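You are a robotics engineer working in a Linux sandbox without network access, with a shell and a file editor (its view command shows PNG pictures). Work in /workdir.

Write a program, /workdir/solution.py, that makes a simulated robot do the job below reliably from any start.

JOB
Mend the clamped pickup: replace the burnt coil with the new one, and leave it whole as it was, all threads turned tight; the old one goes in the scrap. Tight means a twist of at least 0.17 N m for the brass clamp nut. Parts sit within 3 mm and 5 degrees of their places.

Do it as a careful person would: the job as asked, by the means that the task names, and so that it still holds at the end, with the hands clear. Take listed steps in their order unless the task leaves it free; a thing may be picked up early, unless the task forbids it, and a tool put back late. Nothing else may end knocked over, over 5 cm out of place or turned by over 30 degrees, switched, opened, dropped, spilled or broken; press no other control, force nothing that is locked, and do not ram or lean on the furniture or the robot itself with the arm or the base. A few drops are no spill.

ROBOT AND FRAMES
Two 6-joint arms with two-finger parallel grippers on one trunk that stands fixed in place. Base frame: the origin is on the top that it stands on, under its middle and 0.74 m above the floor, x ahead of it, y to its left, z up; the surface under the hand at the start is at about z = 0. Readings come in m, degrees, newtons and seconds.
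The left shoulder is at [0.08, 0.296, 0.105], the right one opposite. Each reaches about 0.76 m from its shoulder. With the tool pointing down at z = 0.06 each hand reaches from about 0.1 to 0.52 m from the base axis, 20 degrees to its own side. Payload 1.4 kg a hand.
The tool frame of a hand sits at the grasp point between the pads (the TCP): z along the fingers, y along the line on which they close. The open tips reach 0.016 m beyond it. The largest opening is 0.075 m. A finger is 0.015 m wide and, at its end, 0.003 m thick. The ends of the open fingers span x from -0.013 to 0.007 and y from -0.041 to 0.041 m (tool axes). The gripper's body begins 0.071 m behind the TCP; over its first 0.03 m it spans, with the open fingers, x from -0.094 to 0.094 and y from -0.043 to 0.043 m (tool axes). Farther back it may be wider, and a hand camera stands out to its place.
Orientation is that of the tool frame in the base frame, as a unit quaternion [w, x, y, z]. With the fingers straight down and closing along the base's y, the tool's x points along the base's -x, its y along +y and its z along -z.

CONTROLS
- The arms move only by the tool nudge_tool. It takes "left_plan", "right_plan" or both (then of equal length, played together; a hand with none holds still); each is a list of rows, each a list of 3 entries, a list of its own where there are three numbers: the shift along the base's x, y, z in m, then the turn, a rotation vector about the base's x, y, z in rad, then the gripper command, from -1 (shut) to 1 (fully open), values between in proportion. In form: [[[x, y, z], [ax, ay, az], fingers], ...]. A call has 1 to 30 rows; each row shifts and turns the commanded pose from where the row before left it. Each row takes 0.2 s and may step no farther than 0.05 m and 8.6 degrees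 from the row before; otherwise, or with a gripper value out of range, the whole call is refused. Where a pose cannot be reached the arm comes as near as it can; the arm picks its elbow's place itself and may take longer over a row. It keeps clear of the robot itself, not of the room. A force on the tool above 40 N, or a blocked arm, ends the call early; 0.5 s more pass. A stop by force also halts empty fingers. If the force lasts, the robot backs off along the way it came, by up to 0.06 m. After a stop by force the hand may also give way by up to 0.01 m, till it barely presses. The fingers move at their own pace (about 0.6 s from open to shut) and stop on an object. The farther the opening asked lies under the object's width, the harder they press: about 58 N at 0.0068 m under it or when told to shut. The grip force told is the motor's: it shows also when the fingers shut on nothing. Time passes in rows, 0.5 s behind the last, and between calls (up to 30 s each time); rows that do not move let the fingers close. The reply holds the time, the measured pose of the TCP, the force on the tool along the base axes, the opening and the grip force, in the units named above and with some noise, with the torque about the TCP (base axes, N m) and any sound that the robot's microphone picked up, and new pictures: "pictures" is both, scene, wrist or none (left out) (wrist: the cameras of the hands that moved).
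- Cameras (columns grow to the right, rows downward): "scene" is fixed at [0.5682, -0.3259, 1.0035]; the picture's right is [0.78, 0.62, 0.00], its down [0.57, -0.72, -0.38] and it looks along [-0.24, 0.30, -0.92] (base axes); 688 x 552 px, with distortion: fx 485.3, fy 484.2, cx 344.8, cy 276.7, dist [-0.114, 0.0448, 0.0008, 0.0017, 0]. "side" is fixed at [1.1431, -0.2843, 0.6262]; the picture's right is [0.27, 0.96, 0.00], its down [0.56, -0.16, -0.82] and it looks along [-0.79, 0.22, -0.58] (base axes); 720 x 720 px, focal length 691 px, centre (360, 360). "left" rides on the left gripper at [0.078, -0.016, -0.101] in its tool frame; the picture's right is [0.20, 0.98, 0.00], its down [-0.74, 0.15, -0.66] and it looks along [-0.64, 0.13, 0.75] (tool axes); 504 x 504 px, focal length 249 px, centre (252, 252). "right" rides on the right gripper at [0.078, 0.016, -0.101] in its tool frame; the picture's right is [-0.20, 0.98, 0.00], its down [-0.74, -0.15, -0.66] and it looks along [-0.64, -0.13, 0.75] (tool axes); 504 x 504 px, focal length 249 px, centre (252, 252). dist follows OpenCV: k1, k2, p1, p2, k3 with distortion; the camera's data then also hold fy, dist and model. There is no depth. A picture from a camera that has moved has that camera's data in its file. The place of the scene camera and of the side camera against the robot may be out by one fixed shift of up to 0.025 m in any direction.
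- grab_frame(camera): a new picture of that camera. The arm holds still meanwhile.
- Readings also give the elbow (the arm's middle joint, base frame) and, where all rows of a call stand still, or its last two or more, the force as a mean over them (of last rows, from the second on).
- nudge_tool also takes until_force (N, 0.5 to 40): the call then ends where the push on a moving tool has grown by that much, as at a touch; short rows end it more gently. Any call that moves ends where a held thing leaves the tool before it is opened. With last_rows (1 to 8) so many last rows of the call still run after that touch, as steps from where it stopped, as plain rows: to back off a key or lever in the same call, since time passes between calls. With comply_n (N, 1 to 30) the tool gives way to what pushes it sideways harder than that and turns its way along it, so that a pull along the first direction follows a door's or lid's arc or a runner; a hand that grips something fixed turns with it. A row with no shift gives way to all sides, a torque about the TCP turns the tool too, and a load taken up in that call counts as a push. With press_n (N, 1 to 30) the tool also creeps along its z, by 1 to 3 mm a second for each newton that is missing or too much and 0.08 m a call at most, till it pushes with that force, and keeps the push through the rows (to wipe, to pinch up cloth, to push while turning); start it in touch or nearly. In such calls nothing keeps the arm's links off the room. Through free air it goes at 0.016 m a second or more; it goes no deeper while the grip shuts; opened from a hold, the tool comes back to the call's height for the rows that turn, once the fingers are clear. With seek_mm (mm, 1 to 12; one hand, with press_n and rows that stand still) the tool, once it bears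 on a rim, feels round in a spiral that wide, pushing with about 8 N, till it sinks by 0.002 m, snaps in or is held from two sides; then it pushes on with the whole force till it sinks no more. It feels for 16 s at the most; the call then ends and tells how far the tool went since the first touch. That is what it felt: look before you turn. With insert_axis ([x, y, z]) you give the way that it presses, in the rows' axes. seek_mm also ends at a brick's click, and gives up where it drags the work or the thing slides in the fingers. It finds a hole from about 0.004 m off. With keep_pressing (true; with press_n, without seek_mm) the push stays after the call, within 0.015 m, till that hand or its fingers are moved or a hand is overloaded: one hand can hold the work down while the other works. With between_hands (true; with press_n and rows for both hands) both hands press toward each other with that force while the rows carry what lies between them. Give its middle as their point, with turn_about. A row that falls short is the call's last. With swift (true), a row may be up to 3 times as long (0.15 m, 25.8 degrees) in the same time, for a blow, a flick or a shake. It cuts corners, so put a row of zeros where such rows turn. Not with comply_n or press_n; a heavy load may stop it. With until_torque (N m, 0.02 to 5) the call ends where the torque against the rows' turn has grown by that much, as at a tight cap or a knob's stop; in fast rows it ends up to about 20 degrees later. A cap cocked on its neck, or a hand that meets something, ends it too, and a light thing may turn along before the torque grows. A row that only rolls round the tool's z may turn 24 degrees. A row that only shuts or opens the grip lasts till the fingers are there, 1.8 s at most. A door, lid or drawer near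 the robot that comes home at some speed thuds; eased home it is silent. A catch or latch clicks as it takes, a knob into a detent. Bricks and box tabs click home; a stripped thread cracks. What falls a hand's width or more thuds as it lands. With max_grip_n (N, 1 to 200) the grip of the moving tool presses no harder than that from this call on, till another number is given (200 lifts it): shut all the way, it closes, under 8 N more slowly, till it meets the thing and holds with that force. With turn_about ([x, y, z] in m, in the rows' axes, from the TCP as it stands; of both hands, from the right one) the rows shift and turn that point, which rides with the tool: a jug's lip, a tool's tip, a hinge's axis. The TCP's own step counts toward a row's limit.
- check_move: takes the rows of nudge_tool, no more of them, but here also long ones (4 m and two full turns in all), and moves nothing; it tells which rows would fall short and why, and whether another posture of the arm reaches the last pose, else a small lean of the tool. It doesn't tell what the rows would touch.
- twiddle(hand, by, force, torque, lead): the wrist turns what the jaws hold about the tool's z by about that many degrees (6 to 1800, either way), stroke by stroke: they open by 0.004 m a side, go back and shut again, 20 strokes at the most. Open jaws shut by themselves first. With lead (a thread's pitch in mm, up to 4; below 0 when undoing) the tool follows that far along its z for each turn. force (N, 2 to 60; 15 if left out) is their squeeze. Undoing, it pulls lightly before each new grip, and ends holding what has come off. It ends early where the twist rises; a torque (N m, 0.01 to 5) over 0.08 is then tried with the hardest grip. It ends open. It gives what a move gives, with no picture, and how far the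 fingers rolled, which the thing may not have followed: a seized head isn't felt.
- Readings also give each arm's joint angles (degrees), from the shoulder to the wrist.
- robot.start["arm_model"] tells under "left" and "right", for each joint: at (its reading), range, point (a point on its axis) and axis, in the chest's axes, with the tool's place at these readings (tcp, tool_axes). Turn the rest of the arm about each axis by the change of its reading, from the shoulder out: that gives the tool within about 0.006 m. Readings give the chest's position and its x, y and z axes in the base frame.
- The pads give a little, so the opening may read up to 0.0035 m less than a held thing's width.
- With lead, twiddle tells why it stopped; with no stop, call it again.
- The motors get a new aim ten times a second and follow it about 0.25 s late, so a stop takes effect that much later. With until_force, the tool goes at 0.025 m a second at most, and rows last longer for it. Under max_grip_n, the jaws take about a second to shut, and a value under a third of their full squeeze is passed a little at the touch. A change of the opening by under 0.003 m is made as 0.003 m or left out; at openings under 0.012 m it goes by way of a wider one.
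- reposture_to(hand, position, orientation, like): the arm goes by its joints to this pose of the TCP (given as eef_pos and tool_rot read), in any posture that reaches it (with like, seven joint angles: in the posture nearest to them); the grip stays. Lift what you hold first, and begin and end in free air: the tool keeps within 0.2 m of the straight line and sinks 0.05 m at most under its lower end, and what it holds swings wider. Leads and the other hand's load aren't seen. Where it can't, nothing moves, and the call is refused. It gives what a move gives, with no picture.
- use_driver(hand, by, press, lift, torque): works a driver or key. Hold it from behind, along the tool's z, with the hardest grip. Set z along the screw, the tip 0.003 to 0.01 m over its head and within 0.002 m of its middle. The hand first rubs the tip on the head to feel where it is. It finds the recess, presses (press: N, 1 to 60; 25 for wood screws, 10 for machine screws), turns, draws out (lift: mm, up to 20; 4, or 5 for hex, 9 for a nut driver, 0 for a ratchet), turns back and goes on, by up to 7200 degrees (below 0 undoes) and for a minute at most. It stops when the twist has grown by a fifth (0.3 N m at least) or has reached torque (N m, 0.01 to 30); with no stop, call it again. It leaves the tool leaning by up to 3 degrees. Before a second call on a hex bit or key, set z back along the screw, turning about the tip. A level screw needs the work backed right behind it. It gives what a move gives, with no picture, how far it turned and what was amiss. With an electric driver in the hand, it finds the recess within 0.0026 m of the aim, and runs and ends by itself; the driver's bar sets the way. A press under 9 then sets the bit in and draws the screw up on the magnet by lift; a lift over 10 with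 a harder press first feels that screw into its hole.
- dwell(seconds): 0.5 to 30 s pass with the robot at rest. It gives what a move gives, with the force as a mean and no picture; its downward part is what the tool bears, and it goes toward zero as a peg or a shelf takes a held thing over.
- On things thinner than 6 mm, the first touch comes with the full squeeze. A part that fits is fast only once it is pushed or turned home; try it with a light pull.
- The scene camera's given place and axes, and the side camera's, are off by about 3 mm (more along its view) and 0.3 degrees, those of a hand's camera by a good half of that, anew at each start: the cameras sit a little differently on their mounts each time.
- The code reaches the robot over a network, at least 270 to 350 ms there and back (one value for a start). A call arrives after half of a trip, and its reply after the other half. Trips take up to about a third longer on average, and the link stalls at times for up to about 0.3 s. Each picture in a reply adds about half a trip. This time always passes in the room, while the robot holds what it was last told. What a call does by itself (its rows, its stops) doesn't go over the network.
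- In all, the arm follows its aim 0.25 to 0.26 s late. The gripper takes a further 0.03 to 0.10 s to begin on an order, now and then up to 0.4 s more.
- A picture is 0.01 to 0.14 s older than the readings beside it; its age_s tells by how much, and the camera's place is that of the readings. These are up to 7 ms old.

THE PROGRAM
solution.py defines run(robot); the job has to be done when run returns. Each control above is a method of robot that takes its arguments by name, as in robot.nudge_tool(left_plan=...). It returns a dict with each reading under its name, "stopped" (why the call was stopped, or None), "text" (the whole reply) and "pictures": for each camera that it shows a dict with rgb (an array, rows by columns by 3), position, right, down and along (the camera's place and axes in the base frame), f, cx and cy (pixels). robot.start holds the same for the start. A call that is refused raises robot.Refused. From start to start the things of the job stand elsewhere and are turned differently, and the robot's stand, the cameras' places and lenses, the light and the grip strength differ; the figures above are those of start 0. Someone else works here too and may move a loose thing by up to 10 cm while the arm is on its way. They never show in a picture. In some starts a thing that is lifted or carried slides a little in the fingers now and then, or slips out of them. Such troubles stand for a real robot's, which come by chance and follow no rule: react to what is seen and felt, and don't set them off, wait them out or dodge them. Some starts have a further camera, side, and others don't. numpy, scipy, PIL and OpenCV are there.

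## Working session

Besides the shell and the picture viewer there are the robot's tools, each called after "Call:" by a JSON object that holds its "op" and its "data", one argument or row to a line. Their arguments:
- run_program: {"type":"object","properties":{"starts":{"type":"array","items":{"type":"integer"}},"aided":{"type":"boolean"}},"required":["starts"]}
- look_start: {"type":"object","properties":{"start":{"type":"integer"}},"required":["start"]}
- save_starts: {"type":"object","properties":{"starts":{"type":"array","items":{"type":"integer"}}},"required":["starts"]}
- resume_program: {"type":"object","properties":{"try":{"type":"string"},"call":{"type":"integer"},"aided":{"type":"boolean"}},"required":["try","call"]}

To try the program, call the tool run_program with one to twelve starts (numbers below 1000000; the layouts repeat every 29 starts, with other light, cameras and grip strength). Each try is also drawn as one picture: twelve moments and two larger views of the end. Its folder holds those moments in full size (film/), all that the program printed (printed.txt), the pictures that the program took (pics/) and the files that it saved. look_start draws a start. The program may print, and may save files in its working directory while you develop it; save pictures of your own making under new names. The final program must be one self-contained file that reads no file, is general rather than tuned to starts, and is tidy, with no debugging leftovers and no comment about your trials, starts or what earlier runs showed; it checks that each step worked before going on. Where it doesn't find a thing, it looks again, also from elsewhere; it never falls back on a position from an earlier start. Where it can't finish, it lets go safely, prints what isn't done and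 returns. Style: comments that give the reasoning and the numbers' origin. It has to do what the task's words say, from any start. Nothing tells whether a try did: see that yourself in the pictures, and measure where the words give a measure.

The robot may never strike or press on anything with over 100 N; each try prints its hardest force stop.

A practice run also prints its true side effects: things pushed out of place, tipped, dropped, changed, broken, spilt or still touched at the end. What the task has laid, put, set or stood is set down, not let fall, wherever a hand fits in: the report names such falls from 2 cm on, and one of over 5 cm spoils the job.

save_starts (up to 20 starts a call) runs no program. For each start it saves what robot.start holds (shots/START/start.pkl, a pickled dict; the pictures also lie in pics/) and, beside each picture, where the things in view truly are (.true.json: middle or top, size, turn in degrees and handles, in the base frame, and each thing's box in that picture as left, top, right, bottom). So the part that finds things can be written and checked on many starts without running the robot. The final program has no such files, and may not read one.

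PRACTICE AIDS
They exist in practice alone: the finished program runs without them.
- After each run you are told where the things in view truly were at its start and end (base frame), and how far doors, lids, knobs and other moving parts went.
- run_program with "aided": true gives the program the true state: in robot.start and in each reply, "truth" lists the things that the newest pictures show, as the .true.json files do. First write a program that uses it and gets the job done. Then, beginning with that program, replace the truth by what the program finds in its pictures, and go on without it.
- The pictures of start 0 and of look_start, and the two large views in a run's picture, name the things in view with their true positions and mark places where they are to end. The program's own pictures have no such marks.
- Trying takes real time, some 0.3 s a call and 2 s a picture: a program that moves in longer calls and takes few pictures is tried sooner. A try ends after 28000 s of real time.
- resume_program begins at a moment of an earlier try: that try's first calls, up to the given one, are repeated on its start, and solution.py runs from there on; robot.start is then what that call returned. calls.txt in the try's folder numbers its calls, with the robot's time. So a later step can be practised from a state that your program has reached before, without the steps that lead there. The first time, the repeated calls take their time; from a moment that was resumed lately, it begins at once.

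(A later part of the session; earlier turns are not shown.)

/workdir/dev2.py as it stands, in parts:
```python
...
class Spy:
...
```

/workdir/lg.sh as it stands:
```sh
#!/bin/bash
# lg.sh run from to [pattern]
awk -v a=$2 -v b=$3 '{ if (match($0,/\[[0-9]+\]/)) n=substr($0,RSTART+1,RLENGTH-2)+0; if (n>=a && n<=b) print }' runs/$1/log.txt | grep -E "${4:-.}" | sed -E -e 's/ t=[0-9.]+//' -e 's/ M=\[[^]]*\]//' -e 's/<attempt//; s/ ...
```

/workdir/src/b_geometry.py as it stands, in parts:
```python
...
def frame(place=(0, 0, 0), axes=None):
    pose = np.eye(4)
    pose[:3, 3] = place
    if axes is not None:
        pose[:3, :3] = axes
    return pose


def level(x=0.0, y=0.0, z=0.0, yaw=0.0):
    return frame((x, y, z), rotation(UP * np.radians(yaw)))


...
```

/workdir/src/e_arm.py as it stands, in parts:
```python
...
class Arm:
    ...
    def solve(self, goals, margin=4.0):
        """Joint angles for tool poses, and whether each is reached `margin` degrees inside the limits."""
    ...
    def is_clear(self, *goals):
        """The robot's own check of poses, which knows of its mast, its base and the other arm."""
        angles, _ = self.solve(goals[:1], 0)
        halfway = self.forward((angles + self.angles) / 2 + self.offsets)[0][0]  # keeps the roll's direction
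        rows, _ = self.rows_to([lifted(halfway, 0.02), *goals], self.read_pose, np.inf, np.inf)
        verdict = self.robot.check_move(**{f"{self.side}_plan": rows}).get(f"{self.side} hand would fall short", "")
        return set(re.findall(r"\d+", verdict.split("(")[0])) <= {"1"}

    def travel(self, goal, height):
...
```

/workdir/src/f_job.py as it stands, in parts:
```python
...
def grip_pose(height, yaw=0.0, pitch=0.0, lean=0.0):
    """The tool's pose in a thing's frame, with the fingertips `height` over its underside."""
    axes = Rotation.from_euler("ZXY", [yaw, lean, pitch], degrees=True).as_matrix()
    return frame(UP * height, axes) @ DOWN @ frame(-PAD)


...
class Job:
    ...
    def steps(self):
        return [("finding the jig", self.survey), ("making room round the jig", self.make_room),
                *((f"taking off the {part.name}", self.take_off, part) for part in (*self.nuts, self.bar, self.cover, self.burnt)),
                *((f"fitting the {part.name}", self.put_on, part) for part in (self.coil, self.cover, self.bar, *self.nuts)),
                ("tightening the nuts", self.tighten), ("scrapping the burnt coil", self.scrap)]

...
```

Call:
{"op": "run_program", "data": {
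  "starts": [126,132,106,107,109,110,111,112,113,114]
}}

```text
start 126: the program ran to its end; ended at 1778 s after 879 calls; force stops 0; side effects: none; picture: runs/031_start126/film.png
truly, at the start (base frame, m): potting jig middle [0.204, 0.176, 0.033], turned -124.0 degrees; magnet plate middle [0.204, 0.176, 0.028], turned -124.0 degrees; new coil middle [0.257, -0.134, 0.016], turned 178.0 degrees; cream pickup cover middle [0.204, 0.176, 0.034], turned -124.0 degrees; blue clamp bar middle [0.204, 0.176, 0.048], turned -124.0 degrees; brass clamp nut middle [0.239, 0.227, 0.059], turned -124.0 degrees; brass clamp nut middle [0.17, 0.125, 0.059], turned -124.0 degrees; scrap top [0.405, -0.354, 0.004], turned -90.0 degrees; scrap tray middle [0.405, -0.354, 0.013], turned -90.0 degrees; coil board middle [0.302, -0.1, 0.005], turned -102.0 degrees; blue cloth middle [0.366, 0.543, 0.019], its own corners [[0.316, 0.53, 0.001], [0.378, 0.455, 0.001], [0.385, 0.476, 0.063], [0.406, 0.681, 0.001]], 24% lying open; pickup leaflet middle [0.611, 0.092, 0.133], turned -83.0 degrees; grey t-shirt middle [0.115, 0.556, 0.041], its own corners (two of the hem, then the upper outer ends) [[-0.021, 0.6, 0.002], [0.115, 0.574, 0.001], [0.029, 0.479, 0.003], [0.045, 0.635, 0.001]], the middle of its top edge [0.254, 0.547, 0.009], 13% lying open
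truly, at the end (base frame, m): potting jig middle [0.203, 0.177, 0.033], turned -124.0 degrees; magnet plate middle [0.203, 0.177, 0.028], turned -124.0 degrees; cream pickup cover middle [0.204, 0.178, 0.034], turned -124.0 degrees; blue clamp bar middle [0.203, 0.176, 0.047], turned -124.0 degrees; brass clamp nut middle [0.237, 0.229, 0.058], turned -137.0 degrees; brass clamp nut middle [0.168, 0.126, 0.058], turned -77.0 degrees; burnt coil middle [0.405, -0.353, 0.011], turned 98.0 degrees; scrap top [0.405, -0.354, 0.004], turned -91.0 degrees; scrap tray middle [0.405, -0.354, 0.013], turned -91.0 degrees; coil board middle [0.302, -0.1, 0.005], turned -102.0 degrees; blue cloth middle [0.366, 0.543, 0.019], its own corners [[0.316, 0.53, 0.001], [0.378, 0.455, 0.001], [0.385, 0.476, 0.063], [0.406, 0.681, 0.001]], 24% lying open; pickup leaflet middle [0.611, 0.092, 0.133], turned -83.0 degrees; grey t-shirt middle [0.115, 0.556, 0.041], its own corners (two of the hem, then the upper outer ends) [[-0.021, 0.6, 0.002], [0.115, 0.574, 0.001], [0.029, 0.479, 0.003], [0.045, 0.635, 0.001]], the middle of its top edge [0.254, 0.547, 0.009], 13% lying open
done

start 132: the program ran to its end; ended at 1915 s after 1243 calls; force stops 0; side effects: none; picture: runs/031_start132/film.png
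truly, at the start (base frame, m): potting jig middle [0.219, 0.247, 0.033], turned -38.0 degrees; magnet plate middle [0.219, 0.247, 0.028], turned -38.0 degrees; new coil middle [0.229, 0.036, 0.016], turned 35.0 degrees; cream pickup cover middle [0.219, 0.247, 0.034], turned -38.0 degrees; blue clamp bar middle [0.219, 0.247, 0.048], turned -38.0 degrees; brass clamp nut middle [0.17, 0.285, 0.059], turned -38.0 degrees; brass clamp nut middle [0.268, 0.208, 0.059], turned -38.0 degrees; scrap top [0.273, -0.234, 0.004], turned -83.0 degrees; pickup leaflet middle [0.563, 0.205, 0.133], turned -84.0 degrees; scrap tray middle [0.273, -0.234, 0.013], turned -83.0 degrees; coil board middle [0.243, 0.0, 0.005], turned -90.0 degrees; blue cloth middle [0.316, 0.693, 0.019], its own corners [[0.266, 0.68, 0.001], [0.328, 0.605, 0.001], [0.335, 0.626, 0.063], [0.356, 0.831, 0.001]], 24% lying open
truly, at the end (base frame, m): potting jig middle [0.224, 0.247, 0.033], turned -36.0 degrees; magnet plate middle [0.224, 0.248, 0.028], turned -36.0 degrees; new coil middle [0.224, 0.248, 0.031], turned -36.0 degrees; cream pickup cover middle [0.224, 0.249, 0.034], turned -36.0 degrees; blue clamp bar middle [0.224, 0.248, 0.048], turned -36.0 degrees; brass clamp nut middle [0.174, 0.283, 0.06], turned 11.0 degrees; brass clamp nut middle [0.274, 0.21, 0.058], turned -14.0 degrees; burnt coil middle [0.302, 0.075, 0.016], turned -58.0 degrees; scrap top [0.273, -0.234, 0.004], turned -83.0 degrees; pickup leaflet middle [0.563, 0.205, 0.133], turned -84.0 degrees; scrap tray middle [0.273, -0.234, 0.013], turned -83.0 degrees; coil board middle [0.243, 0.0, 0.005], turned -90.0 degrees; blue cloth middle [0.316, 0.693, 0.019], its own corners [[0.266, 0.68, 0.001], [0.328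, 0.605, 0.001], [0.335, 0.626, 0.063], [0.356, 0.831, 0.001]], 24% lying open
Trying again: the left hand was stopped short of its aim.
Trying again: the left hand was stopped short of its aim.
Trying again: the left hand was stopped short of its aim.
Trying again: the left hand was stopped short of its aim.
Trying again: the left hand was stopped short of its aim.
Trying again: the left hand was stopped short of its aim.
Trying again: the left hand was stopped short of its aim.
Trying again: the left hand was stopped short of its aim.
FAILED tightening the nuts Mishap('the left hand was stopped short of its aim')

start 106: the program ran to its end; ended at 1783 s after 862 calls; force stops 0; side effects: none; picture: runs/031_start106/film.png
truly, at the start (base frame, m): potting jig middle [0.218, 0.157, 0.033], turned -72.0 degrees; magnet plate middle [0.218, 0.157, 0.028], turned -72.0 degrees; new coil middle [0.217, 0.029, 0.007], turned -160.0 degrees; cream pickup cover middle [0.218, 0.157, 0.034], turned -72.0 degrees; blue clamp bar middle [0.218, 0.157, 0.048], turned -72.0 degrees; brass clamp nut middle [0.199, 0.216, 0.059], turned -72.0 degrees; brass clamp nut middle [0.237, 0.098, 0.059], turned -72.0 degrees; scrap top [0.337, -0.378, 0.004], turned -111.0 degrees; scrap tray middle [0.337, -0.378, 0.013], turned -111.0 degrees; coil board middle [0.292, -0.133, 0.005], turned -91.0 degrees; blue cloth middle [0.366, 0.543, 0.019], its own corners [[0.316, 0.53, 0.001], [0.378, 0.455, 0.001], [0.385, 0.476, 0.063], [0.406, 0.681, 0.001]], 24% lying open; pickup leaflet middle [0.62, 0.051, 0.133], turned -78.0 degrees; grey t-shirt middle [0.115, 0.556, 0.041], its own corners (two of the hem, then the upper outer ends) [[-0.021, 0.6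, 0.002], [0.115, 0.574, 0.001], [0.029, 0.479, 0.003], [0.045, 0.635, 0.001]], the middle of its top edge [0.254, 0.547, 0.009], 13% lying open
truly, at the end (base frame, m): potting jig middle [0.219, 0.157, 0.033], turned -72.0 degrees; magnet plate middle [0.218, 0.158, 0.028], turned -72.0 degrees; cream pickup cover middle [0.219, 0.158, 0.034], turned -72.0 degrees; blue clamp bar middle [0.219, 0.158, 0.047], turned -72.0 degrees; brass clamp nut middle [0.2, 0.216, 0.058], turned 26.0 degrees; brass clamp nut middle [0.237, 0.098, 0.058], turned -21.0 degrees; burnt coil middle [0.336, -0.38, 0.011], turned 58.0 degrees; scrap top [0.337, -0.378, 0.004], turned -111.0 degrees; scrap tray middle [0.337, -0.378, 0.013], turned -111.0 degrees; coil board middle [0.292, -0.133, 0.005], turned -91.0 degrees; blue cloth middle [0.366, 0.543, 0.019], its own corners [[0.316, 0.53, 0.001], [0.378, 0.455, 0.001], [0.385, 0.476, 0.063], [0.406, 0.681, 0.001]], 24% lying open; pickup leaflet middle [0.62, 0.051, 0.133], turned -78.0 degrees; grey t-shirt middle [0.115, 0.556, 0.041], its own corners (two of the hem, then the upper outer ends) [[-0.021, 0.6, 0.002], [0.115, 0.574, 0.001], [0.029, 0.479, 0.003], [0.045, 0.635, 0.001]], the middle of its top edge [0.254, 0.547, 0.009], 13% lying open
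done

start 107: the program ran to its end; ended at 304 s after 313 calls; force stops 0; side effects: none; picture: runs/031_start107/film.png
truly, at the start (base frame, m): potting jig middle [0.175, 0.21, 0.033], turned -84.0 degrees; magnet plate middle [0.175, 0.21, 0.028], turned -84.0 degrees; new coil middle [0.277, 0.145, 0.007], turned 4.0 degrees; cream pickup cover middle [0.175, 0.21, 0.034], turned -84.0 degrees; blue clamp bar middle [0.175, 0.21, 0.048], turned -84.0 degrees; brass clamp nut middle [0.169, 0.272, 0.059], turned -84.0 degrees; brass clamp nut middle [0.181, 0.149, 0.059], turned -84.0 degrees; scrap top [0.376, -0.296, 0.004], turned -90.0 degrees; scrap tray middle [0.376, -0.296, 0.013], turned -90.0 degrees; pickup leaflet middle [0.626, 0.151, 0.133], turned -97.0 degrees; coil board middle [0.302, -0.042, 0.005], turned -93.0 degrees; blue cloth middle [0.366, 0.643, 0.019], its own corners [[0.316, 0.63, 0.001], [0.378, 0.555, 0.001], [0.385, 0.576, 0.063], [0.406, 0.781, 0.001]], 24% lying open
truly, at the end (base frame, m): potting jig middle [0.175, 0.21, 0.033], turned -84.0 degrees; magnet plate middle [0.175, 0.21, 0.028], turned -84.0 degrees; new coil middle [0.277, 0.145, 0.007], turned 4.0 degrees; cream pickup cover middle [0.175, 0.21, 0.034], turned -84.0 degrees; blue clamp bar middle [0.175, 0.21, 0.048], turned -84.0 degrees; brass clamp nut middle [0.169, 0.272, 0.059], turned -84.0 degrees; brass clamp nut middle [0.181, 0.149, 0.059], turned -84.0 degrees; scrap top [0.376, -0.296, 0.004], turned -90.0 degrees; scrap tray middle [0.376, -0.296, 0.013], turned -90.0 degrees; pickup leaflet middle [0.626, 0.151, 0.133], turned -97.0 degrees; coil board middle [0.302, -0.042, 0.005], turned -93.0 degrees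; blue cloth middle [0.366, 0.643, 0.019], its own corners [[0.316, 0.63, 0.001], [0.378, 0.555, 0.001], [0.385, 0.576, 0.063], [0.406, 0.781, 0.001]], 24% lying open
Trying again: there is no room to turn a nut.
Trying again: there is no room to turn a nut.
Trying again: there is no room to turn a nut.
Trying again: there is no room to turn a nut.
Trying again: there is no room to turn a nut.
Trying again: there is no room to turn a nut.
Trying again: there is no room to turn a nut.
FAILED finding the jig Mishap('there is no room to turn a nut')

start 109: the program ran to its end; ended at 1916 s after 1009 calls; force stops 0; side effects: none; picture: runs/031_start109/film.png
truly, at the start (base frame, m): potting jig middle [0.24, 0.192, 0.033], turned -98.0 degrees; magnet plate middle [0.24, 0.192, 0.028], turned -98.0 degrees; new coil middle [0.273, -0.172, 0.016], turned -157.0 degrees; cream pickup cover middle [0.24, 0.192, 0.034], turned -98.0 degrees; blue clamp bar middle [0.24, 0.192, 0.048], turned -98.0 degrees; brass clamp nut middle [0.248, 0.253, 0.059], turned -98.0 degrees; brass clamp nut middle [0.231, 0.13, 0.059], turned -98.0 degrees; scrap top [0.327, -0.393, 0.004], turned -88.0 degrees; scrap tray middle [0.327, -0.393, 0.013], turned -88.0 degrees; coil board middle [0.287, -0.081, 0.005], turned -92.0 degrees; blue cloth middle [0.366, 0.543, 0.019], its own corners [[0.316, 0.53, 0.001], [0.378, 0.455, 0.001], [0.385, 0.476, 0.063], [0.406, 0.681, 0.001]], 24% lying open; pickup leaflet middle [0.614, 0.011, 0.133], turned -76.0 degrees; grey t-shirt middle [0.115, 0.556, 0.041], its own corners (two of the hem, then the upper outer ends) [[-0.021, 0.6, 0.002], [0.115, 0.574, 0.001], [0.029, 0.479, 0.003], [0.045, 0.635, 0.001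]], the middle of its top edge [0.254, 0.547, 0.009], 13% lying open
truly, at the end (base frame, m): potting jig middle [0.24, 0.192, 0.033], turned -98.0 degrees; magnet plate middle [0.241, 0.193, 0.028], turned -98.0 degrees; cream pickup cover middle [0.242, 0.193, 0.034], turned -97.0 degrees; blue clamp bar middle [0.241, 0.192, 0.047], turned -98.0 degrees; brass clamp nut middle [0.248, 0.254, 0.058], turned -17.0 degrees; brass clamp nut middle [0.232, 0.131, 0.058], turned -128.0 degrees; burnt coil middle [0.327, -0.391, 0.011], turned -78.0 degrees; scrap top [0.327, -0.393, 0.004], turned -88.0 degrees; scrap tray middle [0.327, -0.393, 0.013], turned -88.0 degrees; blue cloth middle [0.366, 0.543, 0.019], its own corners [[0.316, 0.53, 0.001], [0.378, 0.455, 0.001], [0.385, 0.476, 0.063], [0.406, 0.681, 0.001]], 24% lying open; coil board middle [0.287, -0.081, 0.005], turned -92.0 degrees; pickup leaflet middle [0.614, 0.011, 0.133], turned -76.0 degrees; grey t-shirt middle [0.115, 0.556, 0.041], its own corners (two of the hem, then the upper outer ends) [[-0.021, 0.6, 0.002], [0.115, 0.574, 0.001], [0.029, 0.479, 0.003], [0.045, 0.635, 0.001]], the middle of its top edge [0.254, 0.547, 0.009], 13% lying open
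done

start 110: the program ran to its end; ended at 2502 s after 1651 calls; force stops 0; side effects: none; picture: runs/031_start110/film.png
truly, at the start (base frame, m): potting jig middle [0.175, 0.207, 0.033], turned -84.0 degrees; magnet plate middle [0.175, 0.207, 0.028], turned -84.0 degrees; new coil middle [0.122, 0.008, 0.016], turned 136.0 degrees; cream pickup cover middle [0.175, 0.207, 0.034], turned -84.0 degrees; blue clamp bar middle [0.175, 0.207, 0.048], turned -84.0 degrees; brass clamp nut middle [0.168, 0.269, 0.059], turned -84.0 degrees; brass clamp nut middle [0.182, 0.145, 0.059], turned -84.0 degrees; scrap top [0.275, -0.295, 0.004], turned -89.0 degrees; scrap tray middle [0.275, -0.295, 0.013], turned -89.0 degrees; pickup leaflet middle [0.526, 0.096, 0.133], turned -80.0 degrees; coil board middle [0.193, -0.032, 0.005], turned -87.0 degrees; blue cloth middle [0.266, 0.643, 0.019], its own corners [[0.216, 0.63, 0.001], [0.278, 0.555, 0.001], [0.285, 0.576, 0.063], [0.306, 0.781, 0.001]], 24% lying open
truly, at the end (base frame, m): potting jig middle [0.19, 0.206, 0.033], turned -79.0 degrees; magnet plate middle [0.19, 0.206, 0.028], turned -79.0 degrees; cream pickup cover middle [0.189, 0.207, 0.034], turned -79.0 degrees; blue clamp bar middle [0.191, 0.206, 0.047], turned -79.0 degrees; brass clamp nut middle [0.178, 0.266, 0.059], turned -146.0 degrees; brass clamp nut middle [0.202, 0.145, 0.058], turned -71.0 degrees; burnt coil middle [0.268, -0.308, 0.011], turned -76.0 degrees; scrap top [0.271, -0.296, 0.004], turned -89.0 degrees; scrap tray middle [0.271, -0.296, 0.013], turned -89.0 degrees; pickup leaflet middle [0.526, 0.096, 0.133], turned -80.0 degrees; coil board middle [0.193, -0.032, 0.005], turned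 -87.0 degrees; blue cloth middle [0.266, 0.643, 0.019], its own corners [[0.216, 0.63, 0.001], [0.278, 0.555, 0.001], [0.285, 0.576, 0.063], [0.306, 0.781, 0.001]], 24% lying open
Trying again: the burnt coil is not where it was.
done

start 111: the program ran to its end; ended at 1717 s after 859 calls; force stops 0; side effects: none; picture: runs/031_start111/film.png
truly, at the start (base frame, m): potting jig middle [0.176, 0.144, 0.033], turned -7.0 degrees; magnet plate middle [0.176, 0.144, 0.028], turned -7.0 degrees; new coil middle [0.233, -0.167, 0.016], turned -96.0 degrees; cream pickup cover middle [0.176, 0.144, 0.034], turned -7.0 degrees; blue clamp bar middle [0.176, 0.144, 0.048], turned -7.0 degrees; brass clamp nut middle [0.114, 0.151, 0.059], turned -7.0 degrees; brass clamp nut middle [0.237, 0.136, 0.059], turned -7.0 degrees; scrap top [0.37, -0.342, 0.004], turned -106.0 degrees; scrap tray middle [0.37, -0.342, 0.013], turned -106.0 degrees; blue cloth middle [0.366, 0.543, 0.019], its own corners [[0.316, 0.53, 0.001], [0.378, 0.455, 0.001], [0.385, 0.476, 0.063], [0.406, 0.681, 0.001]], 24% lying open; coil board middle [0.297, -0.076, 0.005], turned -84.0 degrees; pickup leaflet middle [0.623, 0.065, 0.133], turned -81.0 degrees; grey t-shirt middle [0.115, 0.556, 0.041], its own corners (two of the hem, then the upper outer ends) [[-0.021, 0.6, 0.002], [0.115, 0.574, 0.001], [0.029, 0.479, 0.003], [0.045, 0.635, 0.001]], the middle of its top edge [0.254, 0.547, 0.009], 13% lying open
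truly, at the end (base frame, m): potting jig middle [0.175, 0.145, 0.033], turned -8.0 degrees; magnet plate middle [0.176, 0.145, 0.028], turned -8.0 degrees; new coil middle [0.175, 0.146, 0.031], turned -8.0 degrees; cream pickup cover middle [0.175, 0.145, 0.034], turned -8.0 degrees; blue clamp bar middle [0.174, 0.144, 0.047], turned -8.0 degrees; brass clamp nut middle [0.114, 0.154, 0.058], turned -81.0 degrees; brass clamp nut middle [0.237, 0.136, 0.058], turned -44.0 degrees; burnt coil middle [0.367, -0.339, 0.011], turned 65.0 degrees; scrap top [0.37, -0.342, 0.004], turned -106.0 degrees; scrap tray middle [0.37, -0.342, 0.013], turned -106.0 degrees; blue cloth middle [0.366, 0.543, 0.019], its own corners [[0.316, 0.53, 0.001], [0.378, 0.455, 0.001], [0.385, 0.476, 0.063], [0.406, 0.681, 0.001]], 24% lying open; coil board middle [0.299, -0.076, 0.005], turned -84.0 degrees; pickup leaflet middle [0.623, 0.065, 0.133], turned -81.0 degrees; grey t-shirt middle [0.115, 0.556, 0.041], its own corners (two of the hem, then the upper outer ends) [[-0.021, 0.6, 0.002], [0.115, 0.574, 0.001], [0.029, 0.479, 0.003], [0.045, 0.635, 0.001]], the middle of its top edge [0.254, 0.547, 0.009], 13% lying open
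done

start 112: the program ran to its end; ended at 1748 s after 829 calls; force stops 0; side effects: none; picture: runs/031_start112/film.png
truly, at the start (base frame, m): potting jig middle [0.238, 0.297, 0.033], turned -124.0 degrees; magnet plate middle [0.238, 0.297, 0.028], turned -124.0 degrees; new coil middle [0.271, -0.211, 0.016], turned 102.0 degrees; cream pickup cover middle [0.238, 0.297, 0.034], turned -124.0 degrees; blue clamp bar middle [0.238, 0.297, 0.048], turned -124.0 degrees; brass clamp nut middle [0.272, 0.348, 0.059], turned -124.0 degrees; brass clamp nut middle [0.203, 0.245, 0.059], turned -124.0 degrees; scrap top [0.354, -0.369, 0.004], turned -55.0 degrees; scrap tray middle [0.354, -0.369, 0.013], turned -55.0 degrees; coil board middle [0.305, -0.11, 0.005], turned -96.0 degrees; blue cloth middle [0.366, 0.543, 0.019], its own corners [[0.316, 0.53, 0.001], [0.378, 0.455, 0.001], [0.385, 0.476, 0.063], [0.406, 0.681, 0.001]], 24% lying open; pickup leaflet middle [0.607, 0.009, 0.133], turned -94.0 degrees; grey t-shirt middle [0.115, 0.556, 0.041], its own corners (two of the hem, then the upper outer ends) [[-0.021, 0.6, 0.002], [0.115, 0.574, 0.001], [0.029, 0.479, 0.003], [0.045, 0.635, 0.001]], the middle of its top edge [0.254, 0.547, 0.009], 13% lying open
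truly, at the end (base frame, m): potting jig middle [0.237, 0.297, 0.033], turned -124.0 degrees; magnet plate middle [0.237, 0.298, 0.028], turned -124.0 degrees; cream pickup cover middle [0.237, 0.297, 0.034], turned -124.0 degrees; blue clamp bar middle [0.236, 0.297, 0.047], turned -124.0 degrees; brass clamp nut middle [0.272, 0.349, 0.058], turned -148.0 degrees; brass clamp nut middle [0.202, 0.246, 0.058], turned -92.0 degrees; burnt coil middle [0.356, -0.37, 0.011], turned 134.0 degrees; scrap top [0.354, -0.369, 0.004], turned -55.0 degrees; scrap tray middle [0.354, -0.369, 0.013], turned -55.0 degrees; coil board middle [0.305, -0.11, 0.005], turned -96.0 degrees; blue cloth middle [0.366, 0.543, 0.019], its own corners [[0.316, 0.53, 0.001], [0.378, 0.455, 0.001], [0.385, 0.476, 0.064], [0.406, 0.681, 0.001]], 24% lying open; pickup leaflet middle [0.607, 0.009, 0.133], turned -94.0 degrees; grey t-shirt middle [0.115, 0.556, 0.041], its own corners (two of the hem, then the upper outer ends) [[-0.021, 0.6, 0.002], [0.115, 0.574, 0.001], [0.029, 0.479, 0.003], [0.045, 0.635, 0.001]], the middle of its top edge [0.254, 0.547, 0.009], 13% lying open
done

start 113: the program ran to its end; ended at 2051 s after 1024 calls; force stops 0; side effects: none; picture: runs/031_start113/film.png
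truly, at the start (base frame, m): potting jig middle [0.265, 0.247, 0.033], turned -92.0 degrees; magnet plate middle [0.265, 0.247, 0.028], turned -92.0 degrees; new coil middle [0.22, 0.059, 0.016], turned 38.0 degrees; cream pickup cover middle [0.265, 0.247, 0.034], turned -92.0 degrees; blue clamp bar middle [0.265, 0.247, 0.048], turned -92.0 degrees; brass clamp nut middle [0.267, 0.309, 0.059], turned -92.0 degrees; brass clamp nut middle [0.263, 0.185, 0.059], turned -92.0 degrees; scrap top [0.415, -0.265, 0.004], turned -89.0 degrees; scrap tray middle [0.415, -0.265, 0.013], turned -89.0 degrees; pickup leaflet middle [0.616, 0.124, 0.133], turned -83.0 degrees; coil board middle [0.303, -0.021, 0.005], turned -79.0 degrees; blue cloth middle [0.366, 0.643, 0.019], its own corners [[0.316, 0.63, 0.001], [0.378, 0.555, 0.001], [0.385, 0.576, 0.063], [0.406, 0.781, 0.001]], 24% lying open
truly, at the end (base frame, m): potting jig middle [0.265, 0.247, 0.033], turned -92.0 degrees; magnet plate middle [0.266, 0.248, 0.028], turned -92.0 degrees; cream pickup cover middle [0.265, 0.249, 0.034], turned -92.0 degrees; blue clamp bar middle [0.266, 0.248, 0.047], turned -92.0 degrees; brass clamp nut middle [0.267, 0.309, 0.058], turned -43.0 degrees; brass clamp nut middle [0.264, 0.185, 0.058], turned -102.0 degrees; burnt coil middle [0.414, -0.263, 0.011], turned -100.0 degrees; scrap top [0.415, -0.265, 0.004], turned -89.0 degrees; scrap tray middle [0.415, -0.265, 0.013], turned -89.0 degrees; pickup leaflet middle [0.616, 0.124, 0.133], turned -83.0 degrees; coil board middle [0.303, -0.021, 0.005], turned -79.0 degrees; blue cloth middle [0.366, 0.643, 0.019], its own corners [[0.316, 0.63, 0.001], [0.378, 0.555, 0.001], [0.385, 0.576, 0.063], [0.406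, 0.781, 0.001]], 24% lying open
Trying again: the burnt coil is not where it was.
Trying again: the burnt coil is not where it was.
Trying again: the burnt coil is not where it was.
Trying again: the burnt coil is not where it was.
done

start 114: the program ran to its end; ended at 1884 s after 983 calls; force stops 0; side effects: none; picture: runs/031_start114/film.png
truly, at the start (base frame, m): potting jig middle [0.259, 0.257, 0.033], turned -107.0 degrees; magnet plate middle [0.259, 0.257, 0.028], turned -107.0 degrees; new coil middle [0.296, 0.05, 0.016], turned 19.0 degrees; cream pickup cover middle [0.259, 0.257, 0.034], turned -107.0 degrees; blue clamp bar middle [0.259, 0.257, 0.048], turned -107.0 degrees; brass clamp nut middle [0.278, 0.316, 0.059], turned -107.0 degrees; brass clamp nut middle [0.241, 0.198, 0.059], turned -107.0 degrees; scrap top [0.387, -0.296, 0.004], turned -82.0 degrees; scrap tray middle [0.387, -0.296, 0.013], turned -82.0 degrees; pickup leaflet middle [0.632, 0.122, 0.133], turned -86.0 degrees; coil board middle [0.295, -0.057, 0.005], turned -95.0 degrees; blue cloth middle [0.366, 0.643, 0.019], its own corners [[0.316, 0.63, 0.001], [0.378, 0.555, 0.001], [0.385, 0.576, 0.063], [0.406, 0.781, 0.001]], 24% lying open
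truly, at the end (base frame, m): potting jig middle [0.259, 0.257, 0.033], turned -108.0 degrees; magnet plate middle [0.259, 0.258, 0.028], turned -108.0 degrees; cream pickup cover middle [0.259, 0.258, 0.034], turned -108.0 degrees; blue clamp bar middle [0.259, 0.256, 0.047], turned -108.0 degrees; brass clamp nut middle [0.278, 0.316, 0.058], turned -102.0 degrees; brass clamp nut middle [0.24, 0.198, 0.058], turned -82.0 degrees; burnt coil middle [0.383, -0.302, 0.011], turned 106.0 degrees; scrap top [0.384, -0.297, 0.004], turned -82.0 degrees; scrap tray middle [0.384, -0.297, 0.013], turned -82.0 degrees; pickup leaflet middle [0.632, 0.122, 0.133], turned -86.0 degrees; coil board middle [0.295, -0.056, 0.005], turned -95.0 degrees; blue cloth middle [0.366, 0.643, 0.019], its own corners [[0.316, 0.63, 0.001], [0.378, 0.555, 0.001], [0.385, 0.576, 0.063], [0.406, 0.781, 0.001]], 24% lying open
Trying again: the burnt coil slipped out of the fingers.
done
```

```bash
cd /workdir; echo 132; W=200 ./lg.sh 031_start132 0 75 | grep -v "check left" | cut -c1-170; grep -n "=== state" runs/031_start132/log.txt
```

```text
132
[3] travel<overlook<survey l p=[210.7 244.4 126.4] F=[1.1, 0.2, 0.7] w=0.0751 j7=9.5 el=117.2
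 [4] see jig 0.90 at [218.9 237.1 1.3] yaw 137.7 tilt 2.1
[6] travel<overlook<survey l p=[215.5 243.1 127.2] F=[-1.6, -0.2, -1.7] w=0.0751 j7=5.0 el=116.5
 [7] see jig 0.94 at [219.5 248.4 -0.2] yaw 138.0 tilt 0.1
[9] travel<survey l p=[265.9 202.5 94.6] F=[1.2, -1.2, 0.4] w=0.0751 j7=-99.7 el=122.1
 [10] see jig 0.95 at [222.9 245.5 -0.6] yaw 137.7 tilt 0.8
[11] travel<survey l p=[266.1 202.9 95.5] F=[-1.1, 0.2, -0.3] w=0.0751 j7=-3.1 el=111.9
 [12] see jig 0.94 at [218.9 249.5 -1.4] yaw 140.3 tilt 0.7
[13] travel<survey l p=[265.6 200.8 98.3] F=[2.5, -1.2, 0.1] w=0.0751 j7=94.9 el=122.2
 [14] see jig 0.89 at [215.7 248.3 -0.9] yaw 141.9 tilt 0.2
=== state 14 0 finding the jig
[16] travel<clasp<make_room l p=[217.4 243.8 94.8] F=[-0.7, -0.8, 1.2] w=0.0599 j7=-18.6 el=124.1
 [17] see jig 0.88 at [215.3 246.7 -0.6] yaw 141.3 tilt 0.1
[18] settle<clasp<make_room l p=[219.2 243.1 67.2] F=[0.7, 0.3, 1.1] w=0.0599 j7=-19.3 el=129.3
 [19] see jig 0.87 at [215.3 246.9 -0.5] yaw 141.5 tilt 0.2
[20] settle<clasp<make_room l p=[218.5 243.3 44.4] F=[-0.9, -0.6, 1.4] w=0.0599 j7=-19.8 el=133.9
[21] shut<clasp<make_room l p=[218.2 243.1 44. ] F=[0.2, 0.4, -0.4] w=0.037 j7=-19.7 el=134.0
[22] make_room<full l p=[220.9 244.4 44.2] F=[-7.4, 1.1, -1.2] w=0.037 j7=-20.8 el=131.4
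[23] settle<make_room l p=[222. 244.4 44.4] F=[-8.3, 2.0, -0.5] w=0.037 j7=-20.6 el=131.3
[24] settle<make_room l p=[223.1 244.7 44.3] F=[-10.3, 1.4, -0.1] w=0.037 j7=-20.6 el=131.3
[25] settle<make_room l p=[224.7 244.4 43.9] F=[-10.7, 1.3, 0.6] w=0.037 j7=-20.4 el=131.3
[26] settle<make_room l p=[226.9 243.5 43.4] F=[-12.5, 1.7, 2.2] w=0.037 j7=-20.1 el=131.3
[27] open<make_room l p=[250.8 238. 42. ] F=[-5.6, 1.3, 5.6] w=0.0603 j7=-22.2 el=131.0
[28] make_room<full l p=[284.4 225.8 91.9] F=[-0.6, -0.8, -1.0] w=0.0599 j7=-22.2 el=121.4
[30] travel<overlook<survey l p=[227. 245.4 127. ] F=[-0.8, 0.1, -1.0] w=0.0599 j7=3.3 el=115.3
 [31] see jig 0.88 at [220.3 247.8 -0.3] yaw 143.0 tilt 0.4
[33] travel<overlook<survey l p=[223.5 243.7 126.9] F=[1.8, 0.3, 0.5] w=0.0599 j7=5.2 el=115.5
 [34] see jig 0.90 at [223. 248.5 0.1] yaw 139.2 tilt 0.2
[36] travel<survey<make_room l p=[269.2 203.6 92.7] F=[-1.4, 1.2, 0.3] w=0.0599 j7=-98.9 el=121.9
 [37] see jig 0.95 at [228.3 245.5 -0.3] yaw 139.2 tilt 0.8
[38] travel<survey<make_room l p=[273.4 205.8 96. ] F=[0.0, -0.5, -0.3] w=0.0599 j7=-3.7 el=110.5
 [39] see jig 0.95 at [223.9 248.6 -0.6] yaw 142.1 tilt 0.9
[40] travel<survey<make_room l p=[270.8 201.7 98. ] F=[1.3, -0.2, -0.8] w=0.0599 j7=95.2 el=121.6
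 [41] see jig 0.90 at [222.2 248. -0.4] yaw 143.4 tilt 0.4
[66] travel<survey<make_room l p=[176.5 278.4 92. ] F=[-0.9, 0.8, -0.4] w=0.0599 j7=-73.1 el=136.0
 [67] see jig 0.87 at [221.7 245.6 1.1] yaw 143.2 tilt 0.4
[68] travel<survey<make_room l p=[175.3 280.9 94.5] F=[0.6, 0.9, 0.1] w=0.0599 j7=-61.7 el=134.4
 [69] see jig 0.84 at [221.3 247.4 1.1] yaw 144.2 tilt 0.3
[70] travel<survey<make_room l p=[175.2 279.5 93.5] F=[-1.3, 0.4, -1.0] w=0.0599 j7=-48.8 el=133.5
 [71] see jig 0.81 at [220.3 246.8 -1.3] yaw 143.4 tilt 0.7
=== state 71 1 making room round the jig
[73] travel<straddle<unscrew l p=[275.4 202.3 98.9] F=[-1.6, 1.3, -1.5] w=0.0462 j7=-103.3 el=120.5
 [74] see jig 0.95 at [221.8 247.3 -0.2] yaw 143.3 tilt 0.1
 [74] fitted clamp nut 0.86 at [271.6 210.1 53.1] yaw 143.3 tilt 0.1 rel [-62.2 0. 53.7 -0.1 -0. -0. ]
[75] settle<straddle<unscrew l p=[275.2 200.7 73.1] F=[1.2, -0.1, 0.7] w=0.0462 j7=-103.4 el=125.8
11:=== state 14 0 finding the jig
51:=== state 71 1 making room round the jig
155:=== state 162 2 taking off the clamp nut
415:=== state 406 3 taking off the clamp nut
431:=== state 423 4 taking off the clamp bar
447:=== state 440 5 taking off the cover
463:=== state 457 6 taking off the burnt coil
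505:=== state 491 7 fitting the new coil
533:=== state 514 8 fitting the cover
588:=== state 556 9 fitting the clamp bar
686:=== state 631 10 fitting the clamp nut
1008:=== state 900 11 fitting the clamp nut
```

```bash
cd /workdir && echo 107; W=330 ./lg.sh 031_start107 0 45 | sed -e "s/left hand would fall short//; s/the arm would meet the robot's body/BODY/g" | cut -c1-230
```

```text
107
[3] travel<overlook<survey l p=[182.3 226.4 126.3] F=[2.1, -0.6, 0.1] w=0.0749 j7=4.8 el=120.1
 [4] see jig 0.98 at [171.3 213.7 1.9] yaw 94.8 tilt 2.2
[6] travel<overlook<survey l p=[173.9 215.4 127.4] F=[-0.6, 1.9, -0.5] w=0.0749 j7=8.2 el=118.9
 [7] see jig 0.97 at [181.1 211.5 0.2] yaw 94.7 tilt 0.6
[9] travel<survey l p=[184.9 165.8 95.6] F=[-0.7, 2.0, -1.3] w=0.0749 j7=-90.5 el=126.3
[10] travel<survey l p=[183.1 157.1 93.6] F=[0.0, -0.3, 0.6] w=0.0749 j7=-96.9 el=126.6
 [11] see jig 0.97 at [185.4 208. 0.7] yaw 94.7 tilt 1.5
[12] travel<survey l p=[182.5 154.8 97.6] F=[-0.3, 0.8, 0.0] w=0.0749 j7=-2.0 el=117.0
 [13] see jig 0.95 at [184.6 211.5 -0.7] yaw 95.8 tilt 0.4
[14] travel<survey l p=[182.4 149.5 96.1] F=[0.6, -1.7, 0.2] w=0.0749 j7=96.6 el=126.3
 [15] see jig 0.94 at [184.2 212.1 -0.8] yaw 96.0 tilt 0.3
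[16] check : row 2, 3, 4, 5, 6, 7, 8, 9, 10, 11, 12, 13, 14, 19, 20, 21, 22, 23, 24 (row 2: BODY; short by 0.058 m and 86.0 degrees; no clear posture reaches the last pose from here; it does with the tool turned by [-4.0, 30.0, -1
[17] check : row 2 (row 2: BODY; short by 0.058 m and 86.0 degrees; no clear posture reaches the last pose from here; it does with the tool turned by [16.0, 25.0, -1.0] degrees about the base axes)
[18] check : row 2 (row 2: BODY; short by 0.055 m and 75.0 degrees; no clear posture reaches the last pose from here; it does with the tool turned by [6.0, 14.0, 0.0] degrees about the base axes)
[19] check : row 2 (row 2: BODY; short by 0.052 m and 65.0 degrees; no clear posture reaches the last pose from here; it does with the tool turned by [3.0, 15.0, 0.0] degrees about the base axes)
[20] check : row 2 (row 2: BODY; short by 0.049 m and 55.0 degrees; no clear posture reaches the last pose from here; it does with the tool turned by [1.0, 15.0, 0.0] degrees about the base axes)
[21] check : row 2 (row 2: BODY; short by 0.045 m and 47.0 degrees; no clear posture reaches the last pose from here; it does with the tool turned by [-2.0, 15.0, 0.0] degrees about the base axes)
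[22] check : row 2 (row 2: BODY; short by 0.04 m and 38.0 degrees; no clear posture reaches the last pose from here; it does with the tool turned by [-4.0, 14.0, 0.0] degrees about the base axes)
[23] check : row 2 (row 2: BODY; short by 0.036 m and 31.0 degrees; another posture of the arm reaches the last pose)
[24] check : row 2 (row 2: BODY; short by 0.031 m and 24.0 degrees; another posture of the arm reaches the last pose)
[25] check : row 2 (row 2: BODY; short by 0.025 m and 19.0 degrees; no clear posture reaches the last pose from here; it does with the tool turned by [-11.0, 10.0, 0.0] degrees about the base axes)
[26] check : row 2 (row 2: BODY; short by 0.019 m and 13.0 degrees; no clear posture reaches the last pose from here; it does with the tool turned by [-13.0, 8.0, 0.0] degrees about the base axes)
[27] check : row 2 (row 2: BODY; short by 0.014 m and 8.0 degrees; no clear posture reaches the last pose from here; it does with the tool turned by [-6.0, 14.0, 0.0] degrees about the base axes)
[28] check : row 2 (row 2: BODY; short by 0.007 m and 4.0 degrees; no clear posture reaches the last pose from here; it does with the tool turned by [3.0, 15.0, 0.0] degrees about the base axes)
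[34] check : row 2 (row 2: BODY; short by 0.01 m and 1.0 degrees; no clear posture reaches the last pose from here; it does with the tool turned by [-11.0, 10.0, 0.0] degrees about the base axes)
[35] check : row 2 (row 2: BODY; short by 0.014 m and 0.0 degrees; no clear posture reaches the last pose from here; it does with the tool turned by [-3.0, 15.0, 0.0] degrees about the base axes)
[36] check : row 2 (row 2: BODY; short by 0.012 m and 1.0 degrees; no clear posture reaches the last pose from here; it does with the tool turned by [-6.0, 14.0, 0.0] degrees about the base axes)
[37] check : row 2 (row 2: BODY; short by 0.013 m and 2.0 degrees; no clear posture reaches the last pose from here; it does with the tool turned by [-8.0, 13.0, 0.0] degrees about the base axes)
[38] check : row 2 (row 2: BODY; short by 0.02 m and 4.0 degrees; no clear posture reaches the last pose from here; it does with the tool turned by [1.0, 15.0, 0.0] degrees about the base axes)
[39] check : row 2 (row 2: BODY; short by 0.025 m and 7.0 degrees; no clear posture reaches the last pose from here; it does with the tool turned by [-4.0, 30.0, -1.0] degrees about the base axes)
 MISHAP there is no room to turn a nut
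[40] clear_hands<recover l p=[182.4 149.3 107. ] F=[-0.2, 0.8, -1.1] w=0.0749 j7=97.0 el=124.0
[42] travel<overlook<survey l p=[174.2 213.5 127.8] F=[-1.0, 0.9, -1.1] w=0.0749 j7=8.5 el=118.9
 [43] see jig 0.97 at [183.1 213.9 -0.5] yaw 95.6 tilt 0.4
[45] travel<overlook<survey l p=[175.2 216.2 127.8] F=[1.0, -0.8, 1.0] w=0.0749 j7=6.9 el=119.1
```

```bash
cd /workdir && grep -E "make_room" runs/031_start132/log.txt | sed -n 4,12p | cut -c1-330; echo; grep -E "make_room" runs/031_start110/log.txt | sed -n 3,13p | cut -c1-330; sed -n 20,30p runs/031_start132/calls.txt | cut -c1-400; grep -n "=== state" runs/031_start110/log.txt; grep -E "MISHAP" -B3 runs/031_start132/log.txt | grep -v check | head -24 | cut -c1-300
```

```text
[21] shut<clasp<make_room t=36.6 l p=[218.2 243.1  44. ] F=[0.2, 0.4, -0.4] M=[0.0, 0.05, 0.03] w=0.037 j7=-19.7 el=134.0
[22] make_room<attempt<full t=38.8 l p=[220.9 244.4  44.2] F=[-7.4, 1.1, -1.2] M=[0.08, -0.44, -0.01] w=0.037 j7=-20.8 el=131.4
[23] settle<make_room<attempt t=40.1 l p=[222.  244.4  44.4] F=[-8.3, 2.0, -0.5] M=[0.13, -0.07, 0.05] w=0.037 j7=-20.6 el=131.3
[24] settle<make_room<attempt t=41.3 l p=[223.1 244.7  44.3] F=[-10.3, 1.4, -0.1] M=[0.22, -0.01, -0.01] w=0.037 j7=-20.6 el=131.3
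[25] settle<make_room<attempt t=42.5 l p=[224.7 244.4  43.9] F=[-10.7, 1.3, 0.6] M=[0.29, 0.07, 0.11] w=0.037 j7=-20.4 el=131.3
[26] settle<make_room<attempt t=43.8 l p=[226.9 243.5  43.4] F=[-12.5, 1.7, 2.2] M=[0.35, 0.03, 0.11] w=0.037 j7=-20.1 el=131.3
[27] open<make_room<attempt t=45.2 l p=[250.8 238.   42. ] F=[-5.6, 1.3, 5.6] M=[-0.07, 0.33, -0.14] w=0.0603 j7=-22.2 el=131.0
[28] make_room<attempt<full t=46.6 l p=[284.4 225.8  91.9] F=[-0.6, -0.8, -1.0] M=[-0.04, 0.0, 0.0] w=0.0599 j7=-22.2 el=121.4
[36] travel<survey<make_room t=58.3 l p=[269.2 203.6  92.7] F=[-1.4, 1.2, 0.3] M=[-0.01, 0.01, 0.02] w=0.0599 j7=-98.9 el=121.9

[20] settle<clasp<make_room t=39.4 l p=[172.6 197.4  45.8] F=[-2.0, 0.8, -0.4] M=[0.04, -0.02, 0.05] w=0.06 j7=-32.3 el=139.4
[21] shut<clasp<make_room t=41.7 l p=[171.9 197.4  45.1] F=[-2.1, 1.2, 0.0] M=[-0.07, -0.16, -0.05] w=0.0372 j7=-32.5 el=139.4
[22] make_room<attempt<full t=44.4 l p=[177.  199.   45.8] F=[-8.4, 1.5, 4.4] M=[-0.15, -0.46, -0.21] w=0.0372 j7=-35.7 el=136.4
[23] settle<make_room<attempt t=45.9 l p=[178.5 199.9  45.9] F=[-11.3, -2.0, 9.1] M=[0.31, -0.29, -0.26] w=0.0372 j7=-35.9 el=136.4
[24] settle<make_room<attempt t=47.4 l p=[179.5 199.9  45.5] F=[-11.8, 1.5, 17.5] M=[-0.07, -0.3, -0.32] w=0.0372 j7=-35.8 el=136.3
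[25] settle<make_room<attempt t=48.6 l p=[179.9 199.7  46.1] F=[-11.0, 4.5, 5.8] M=[-0.17, -0.11, -0.29] w=0.0372 j7=-35.7 el=136.2
[26] open<make_room<attempt t=50.1 l p=[189.5 195.6  45.2] F=[-8.5, 4.6, 1.0] M=[0.05, 0.18, -0.15] w=0.0608 j7=-35.8 el=136.0
[27] make_room<attempt<full t=51.6 l p=[222.7 173.6  95.6] F=[-0.5, -1.4, -0.5] M=[-0.04, 0.06, 0.01] w=0.06 j7=-36.8 el=126.1
[35] travel<survey<make_room t=63.0 l p=[195.4 129.7  98.5] F=[0.8, -0.8, 0.0] M=[0.06, 0.03, 0.01] w=0.06 j7=-97.4 el=125.2
[37] travel<survey<make_room t=67.8 l p=[194.5 130.6  98.8] F=[-0.9, 1.2, -1.1] M=[-0.03, 0.01, -0.04] w=0.06 j7=0.1 el=115.4
[39] travel<survey<make_room t=73.2 l p=[198.7 131.6  98.2] F=[-0.6, -0.9, 0.0] M=[0.03, -0.01, -0.05] w=0.06 j7=98.5 el=125.8
20 34.5 s nudge_tool
21 36.6 s nudge_tool
22 38.8 s nudge_tool
23 40.1 s nudge_tool
24 41.3 s nudge_tool
25 42.5 s nudge_tool
26 43.8 s nudge_tool
27 45.2 s nudge_tool
28 46.6 s nudge_tool
29 47.0 s check_move
30 50.1 s nudge_tool
11:=== state 14 0 finding the jig
51:=== state 70 1 making room round the jig
165:=== state 171 2 taking off the clamp nut
427:=== state 417 3 taking off the clamp nut
443:=== state 434 4 taking off the clamp bar
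459:=== state 451 5 taking off the cover
476:=== state 469 6 taking off the burnt coil
539:=== state 518 7 fitting the new coil
583:=== state 553 8 fitting the cover
644:=== state 602 9 fitting the clamp bar
780:=== state 707 10 fitting the clamp nut
984:=== state 882 11 fitting the clamp nut
1480:=== state 1580 12 tightening the nuts
1530:=== state 1649 13 scrapping the burnt coil
   [707] fitted clamp nut 0.88 at [169.8 284.8  57.7] yaw 143.4 tilt 0.1 rel [61.9 -0.1 58.   0.  -0.   0. ]
      rise 5.037863798982037 3.975732158046782
[708] settle<grip_nut<run_down t=1253.3 l p=[172.1 278.6  80.6] F=[1.7, 0.3, 0.1] M=[0.02, 0.0, -0.03] w=0.047 j7=79.7 el=140.7 left hand out of reach, approached as far as the arm can: row 1 (row 1: the arm would meet the robot's body; short by 0.001 m and 3.0 degrees)
      MISHAP the left hand was stopped short of its aim
--
   [935] see jig 0.83 at [219.6 248.6  -0.2] yaw 143.7 tilt 0.5
   [935] fitted clamp nut 0.88 at [169.7 285.5  53.8] yaw 143.6 tilt 0.1 rel [61.9 -0.1 54.   0.  -0.  -0. ]
[936] settle<straddle<draw_up t=1598.3 l p=[172.8 278.8  82.8] F=[-0.3, -0.4, 1.0] M=[0.01, 0.06, 0.01] w=0.0462 j7=82.8 el=140.2 left hand out of reach, approached as far as the arm can: row 2 (row 2: the arm would meet the robot's body; short by 0.006 m and 0.0 degrees)
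      MISHAP the left hand was stopped short of its aim
--
   [973] see jig 0.83 at [219.5 248.6  -0.3] yaw 143.9 tilt 0.5
   [973] fitted clamp nut 0.89 at [169.7 285.3  53.7] yaw 143.8 tilt 0.1 rel [61.9 -0.1 54.1  0.  -0.  -0. ]
[974] settle<straddle<draw_up t=1636.0 l p=[172.  277.8  83.2] F=[1.0, -1.6, 1.6] M=[0.02, 0.03, 0.02] w=0.0462 j7=83.0 el=140.2 left hand out of reach, approached as far as the arm can: row 2 (row 2: the arm would meet the robot's body; short by 0.008 m and 0.0 degrees)
      MISHAP the left hand was stopped short of its aim
--
   [1011] see jig 0.84 at [219.6 248.6  -0.4] yaw 143.9 tilt 0.5
   [1011] fitted clamp nut 0.85 at [169.7 285.5  53.6] yaw 143.8 tilt 0.2 rel [61.9 -0.2 54.1  0.1 -0.   0. ]
[1012] settle<straddle<draw_up t=1673.7 l p=[171.8 277.9  85.5] F=[1.6, -1.3, 0.6] M=[0.0, 0.02, 0.03] w=0.0462 j7=83.5 el=139.8 left hand out of reach, approached as far as the arm can: row 2 (row 2: the arm would meet the robot's body; short by 0.009 m and 0.0 degrees)
      MISHAP the left hand was stopped short of its aim
--
   [1048] see jig 0.82 at [219.6 248.7  -0.3] yaw 143.9 tilt 0.4
   [1048] fitted clamp nut 0.85 at [169.7 285.5  53.7] yaw 143.8 tilt 0.1 rel [61.9 -0.1 54.   0.  -0.  -0. ]
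[1049] settle<straddle<draw_up t=1710.4 l p=[171.8 278.   84.4] F=[0.1, 0.4, 1.4] M=[-0.03, 0.03, -0.01] w=0.0462 j7=83.3 el=140.1 left hand out of reach, approached as far as the arm can: row 2 (row 2: the arm would meet the robot's body; short by 0.009 m and 0.0 degrees)
      MISHAP the left hand was stopped short of its aim
```

```bash
cd /workdir && cat > solution.py <<'EOF'
import sys;sys.path.insert(0,'/workdir')
from dev2 import *
def run(robot):
    job=Job(Spy(robot));arm=job.arm=job.arms[0]
    arm.travel(level(0.25,0.27,0.13)@DOWN,0.12)
    for nut in ((0.169,0.272),(0.170,0.285),(0.165,0.33),(0.13,0.21)):
      away=np.array(nut)-arm.pivots[0,:2];b=np.degrees(np.arctan2(away[1],away[0]))
      print(nut,round(norm(away),3),round(b))
      for pitch in (-30,-20,-10,0,10,20):
        s=''
        for yaw in b+steps(120,15):
            goal=level(*nut,0.053)@grip_pose(NUT_GRIP+0.01*np.sin(np.radians(abs(pitch))),yaw,pitch)
            if not arm.solve([goal],5)[1][0]: s+='.';continue
            out=frame(np.r_[away/norm(away)*0.1,0.03])@goal
            s+='o' if arm.is_clear(out,goal) else 'X'
        print('%4d'%pitch,s)
EOF
```

```text
(no output)
```

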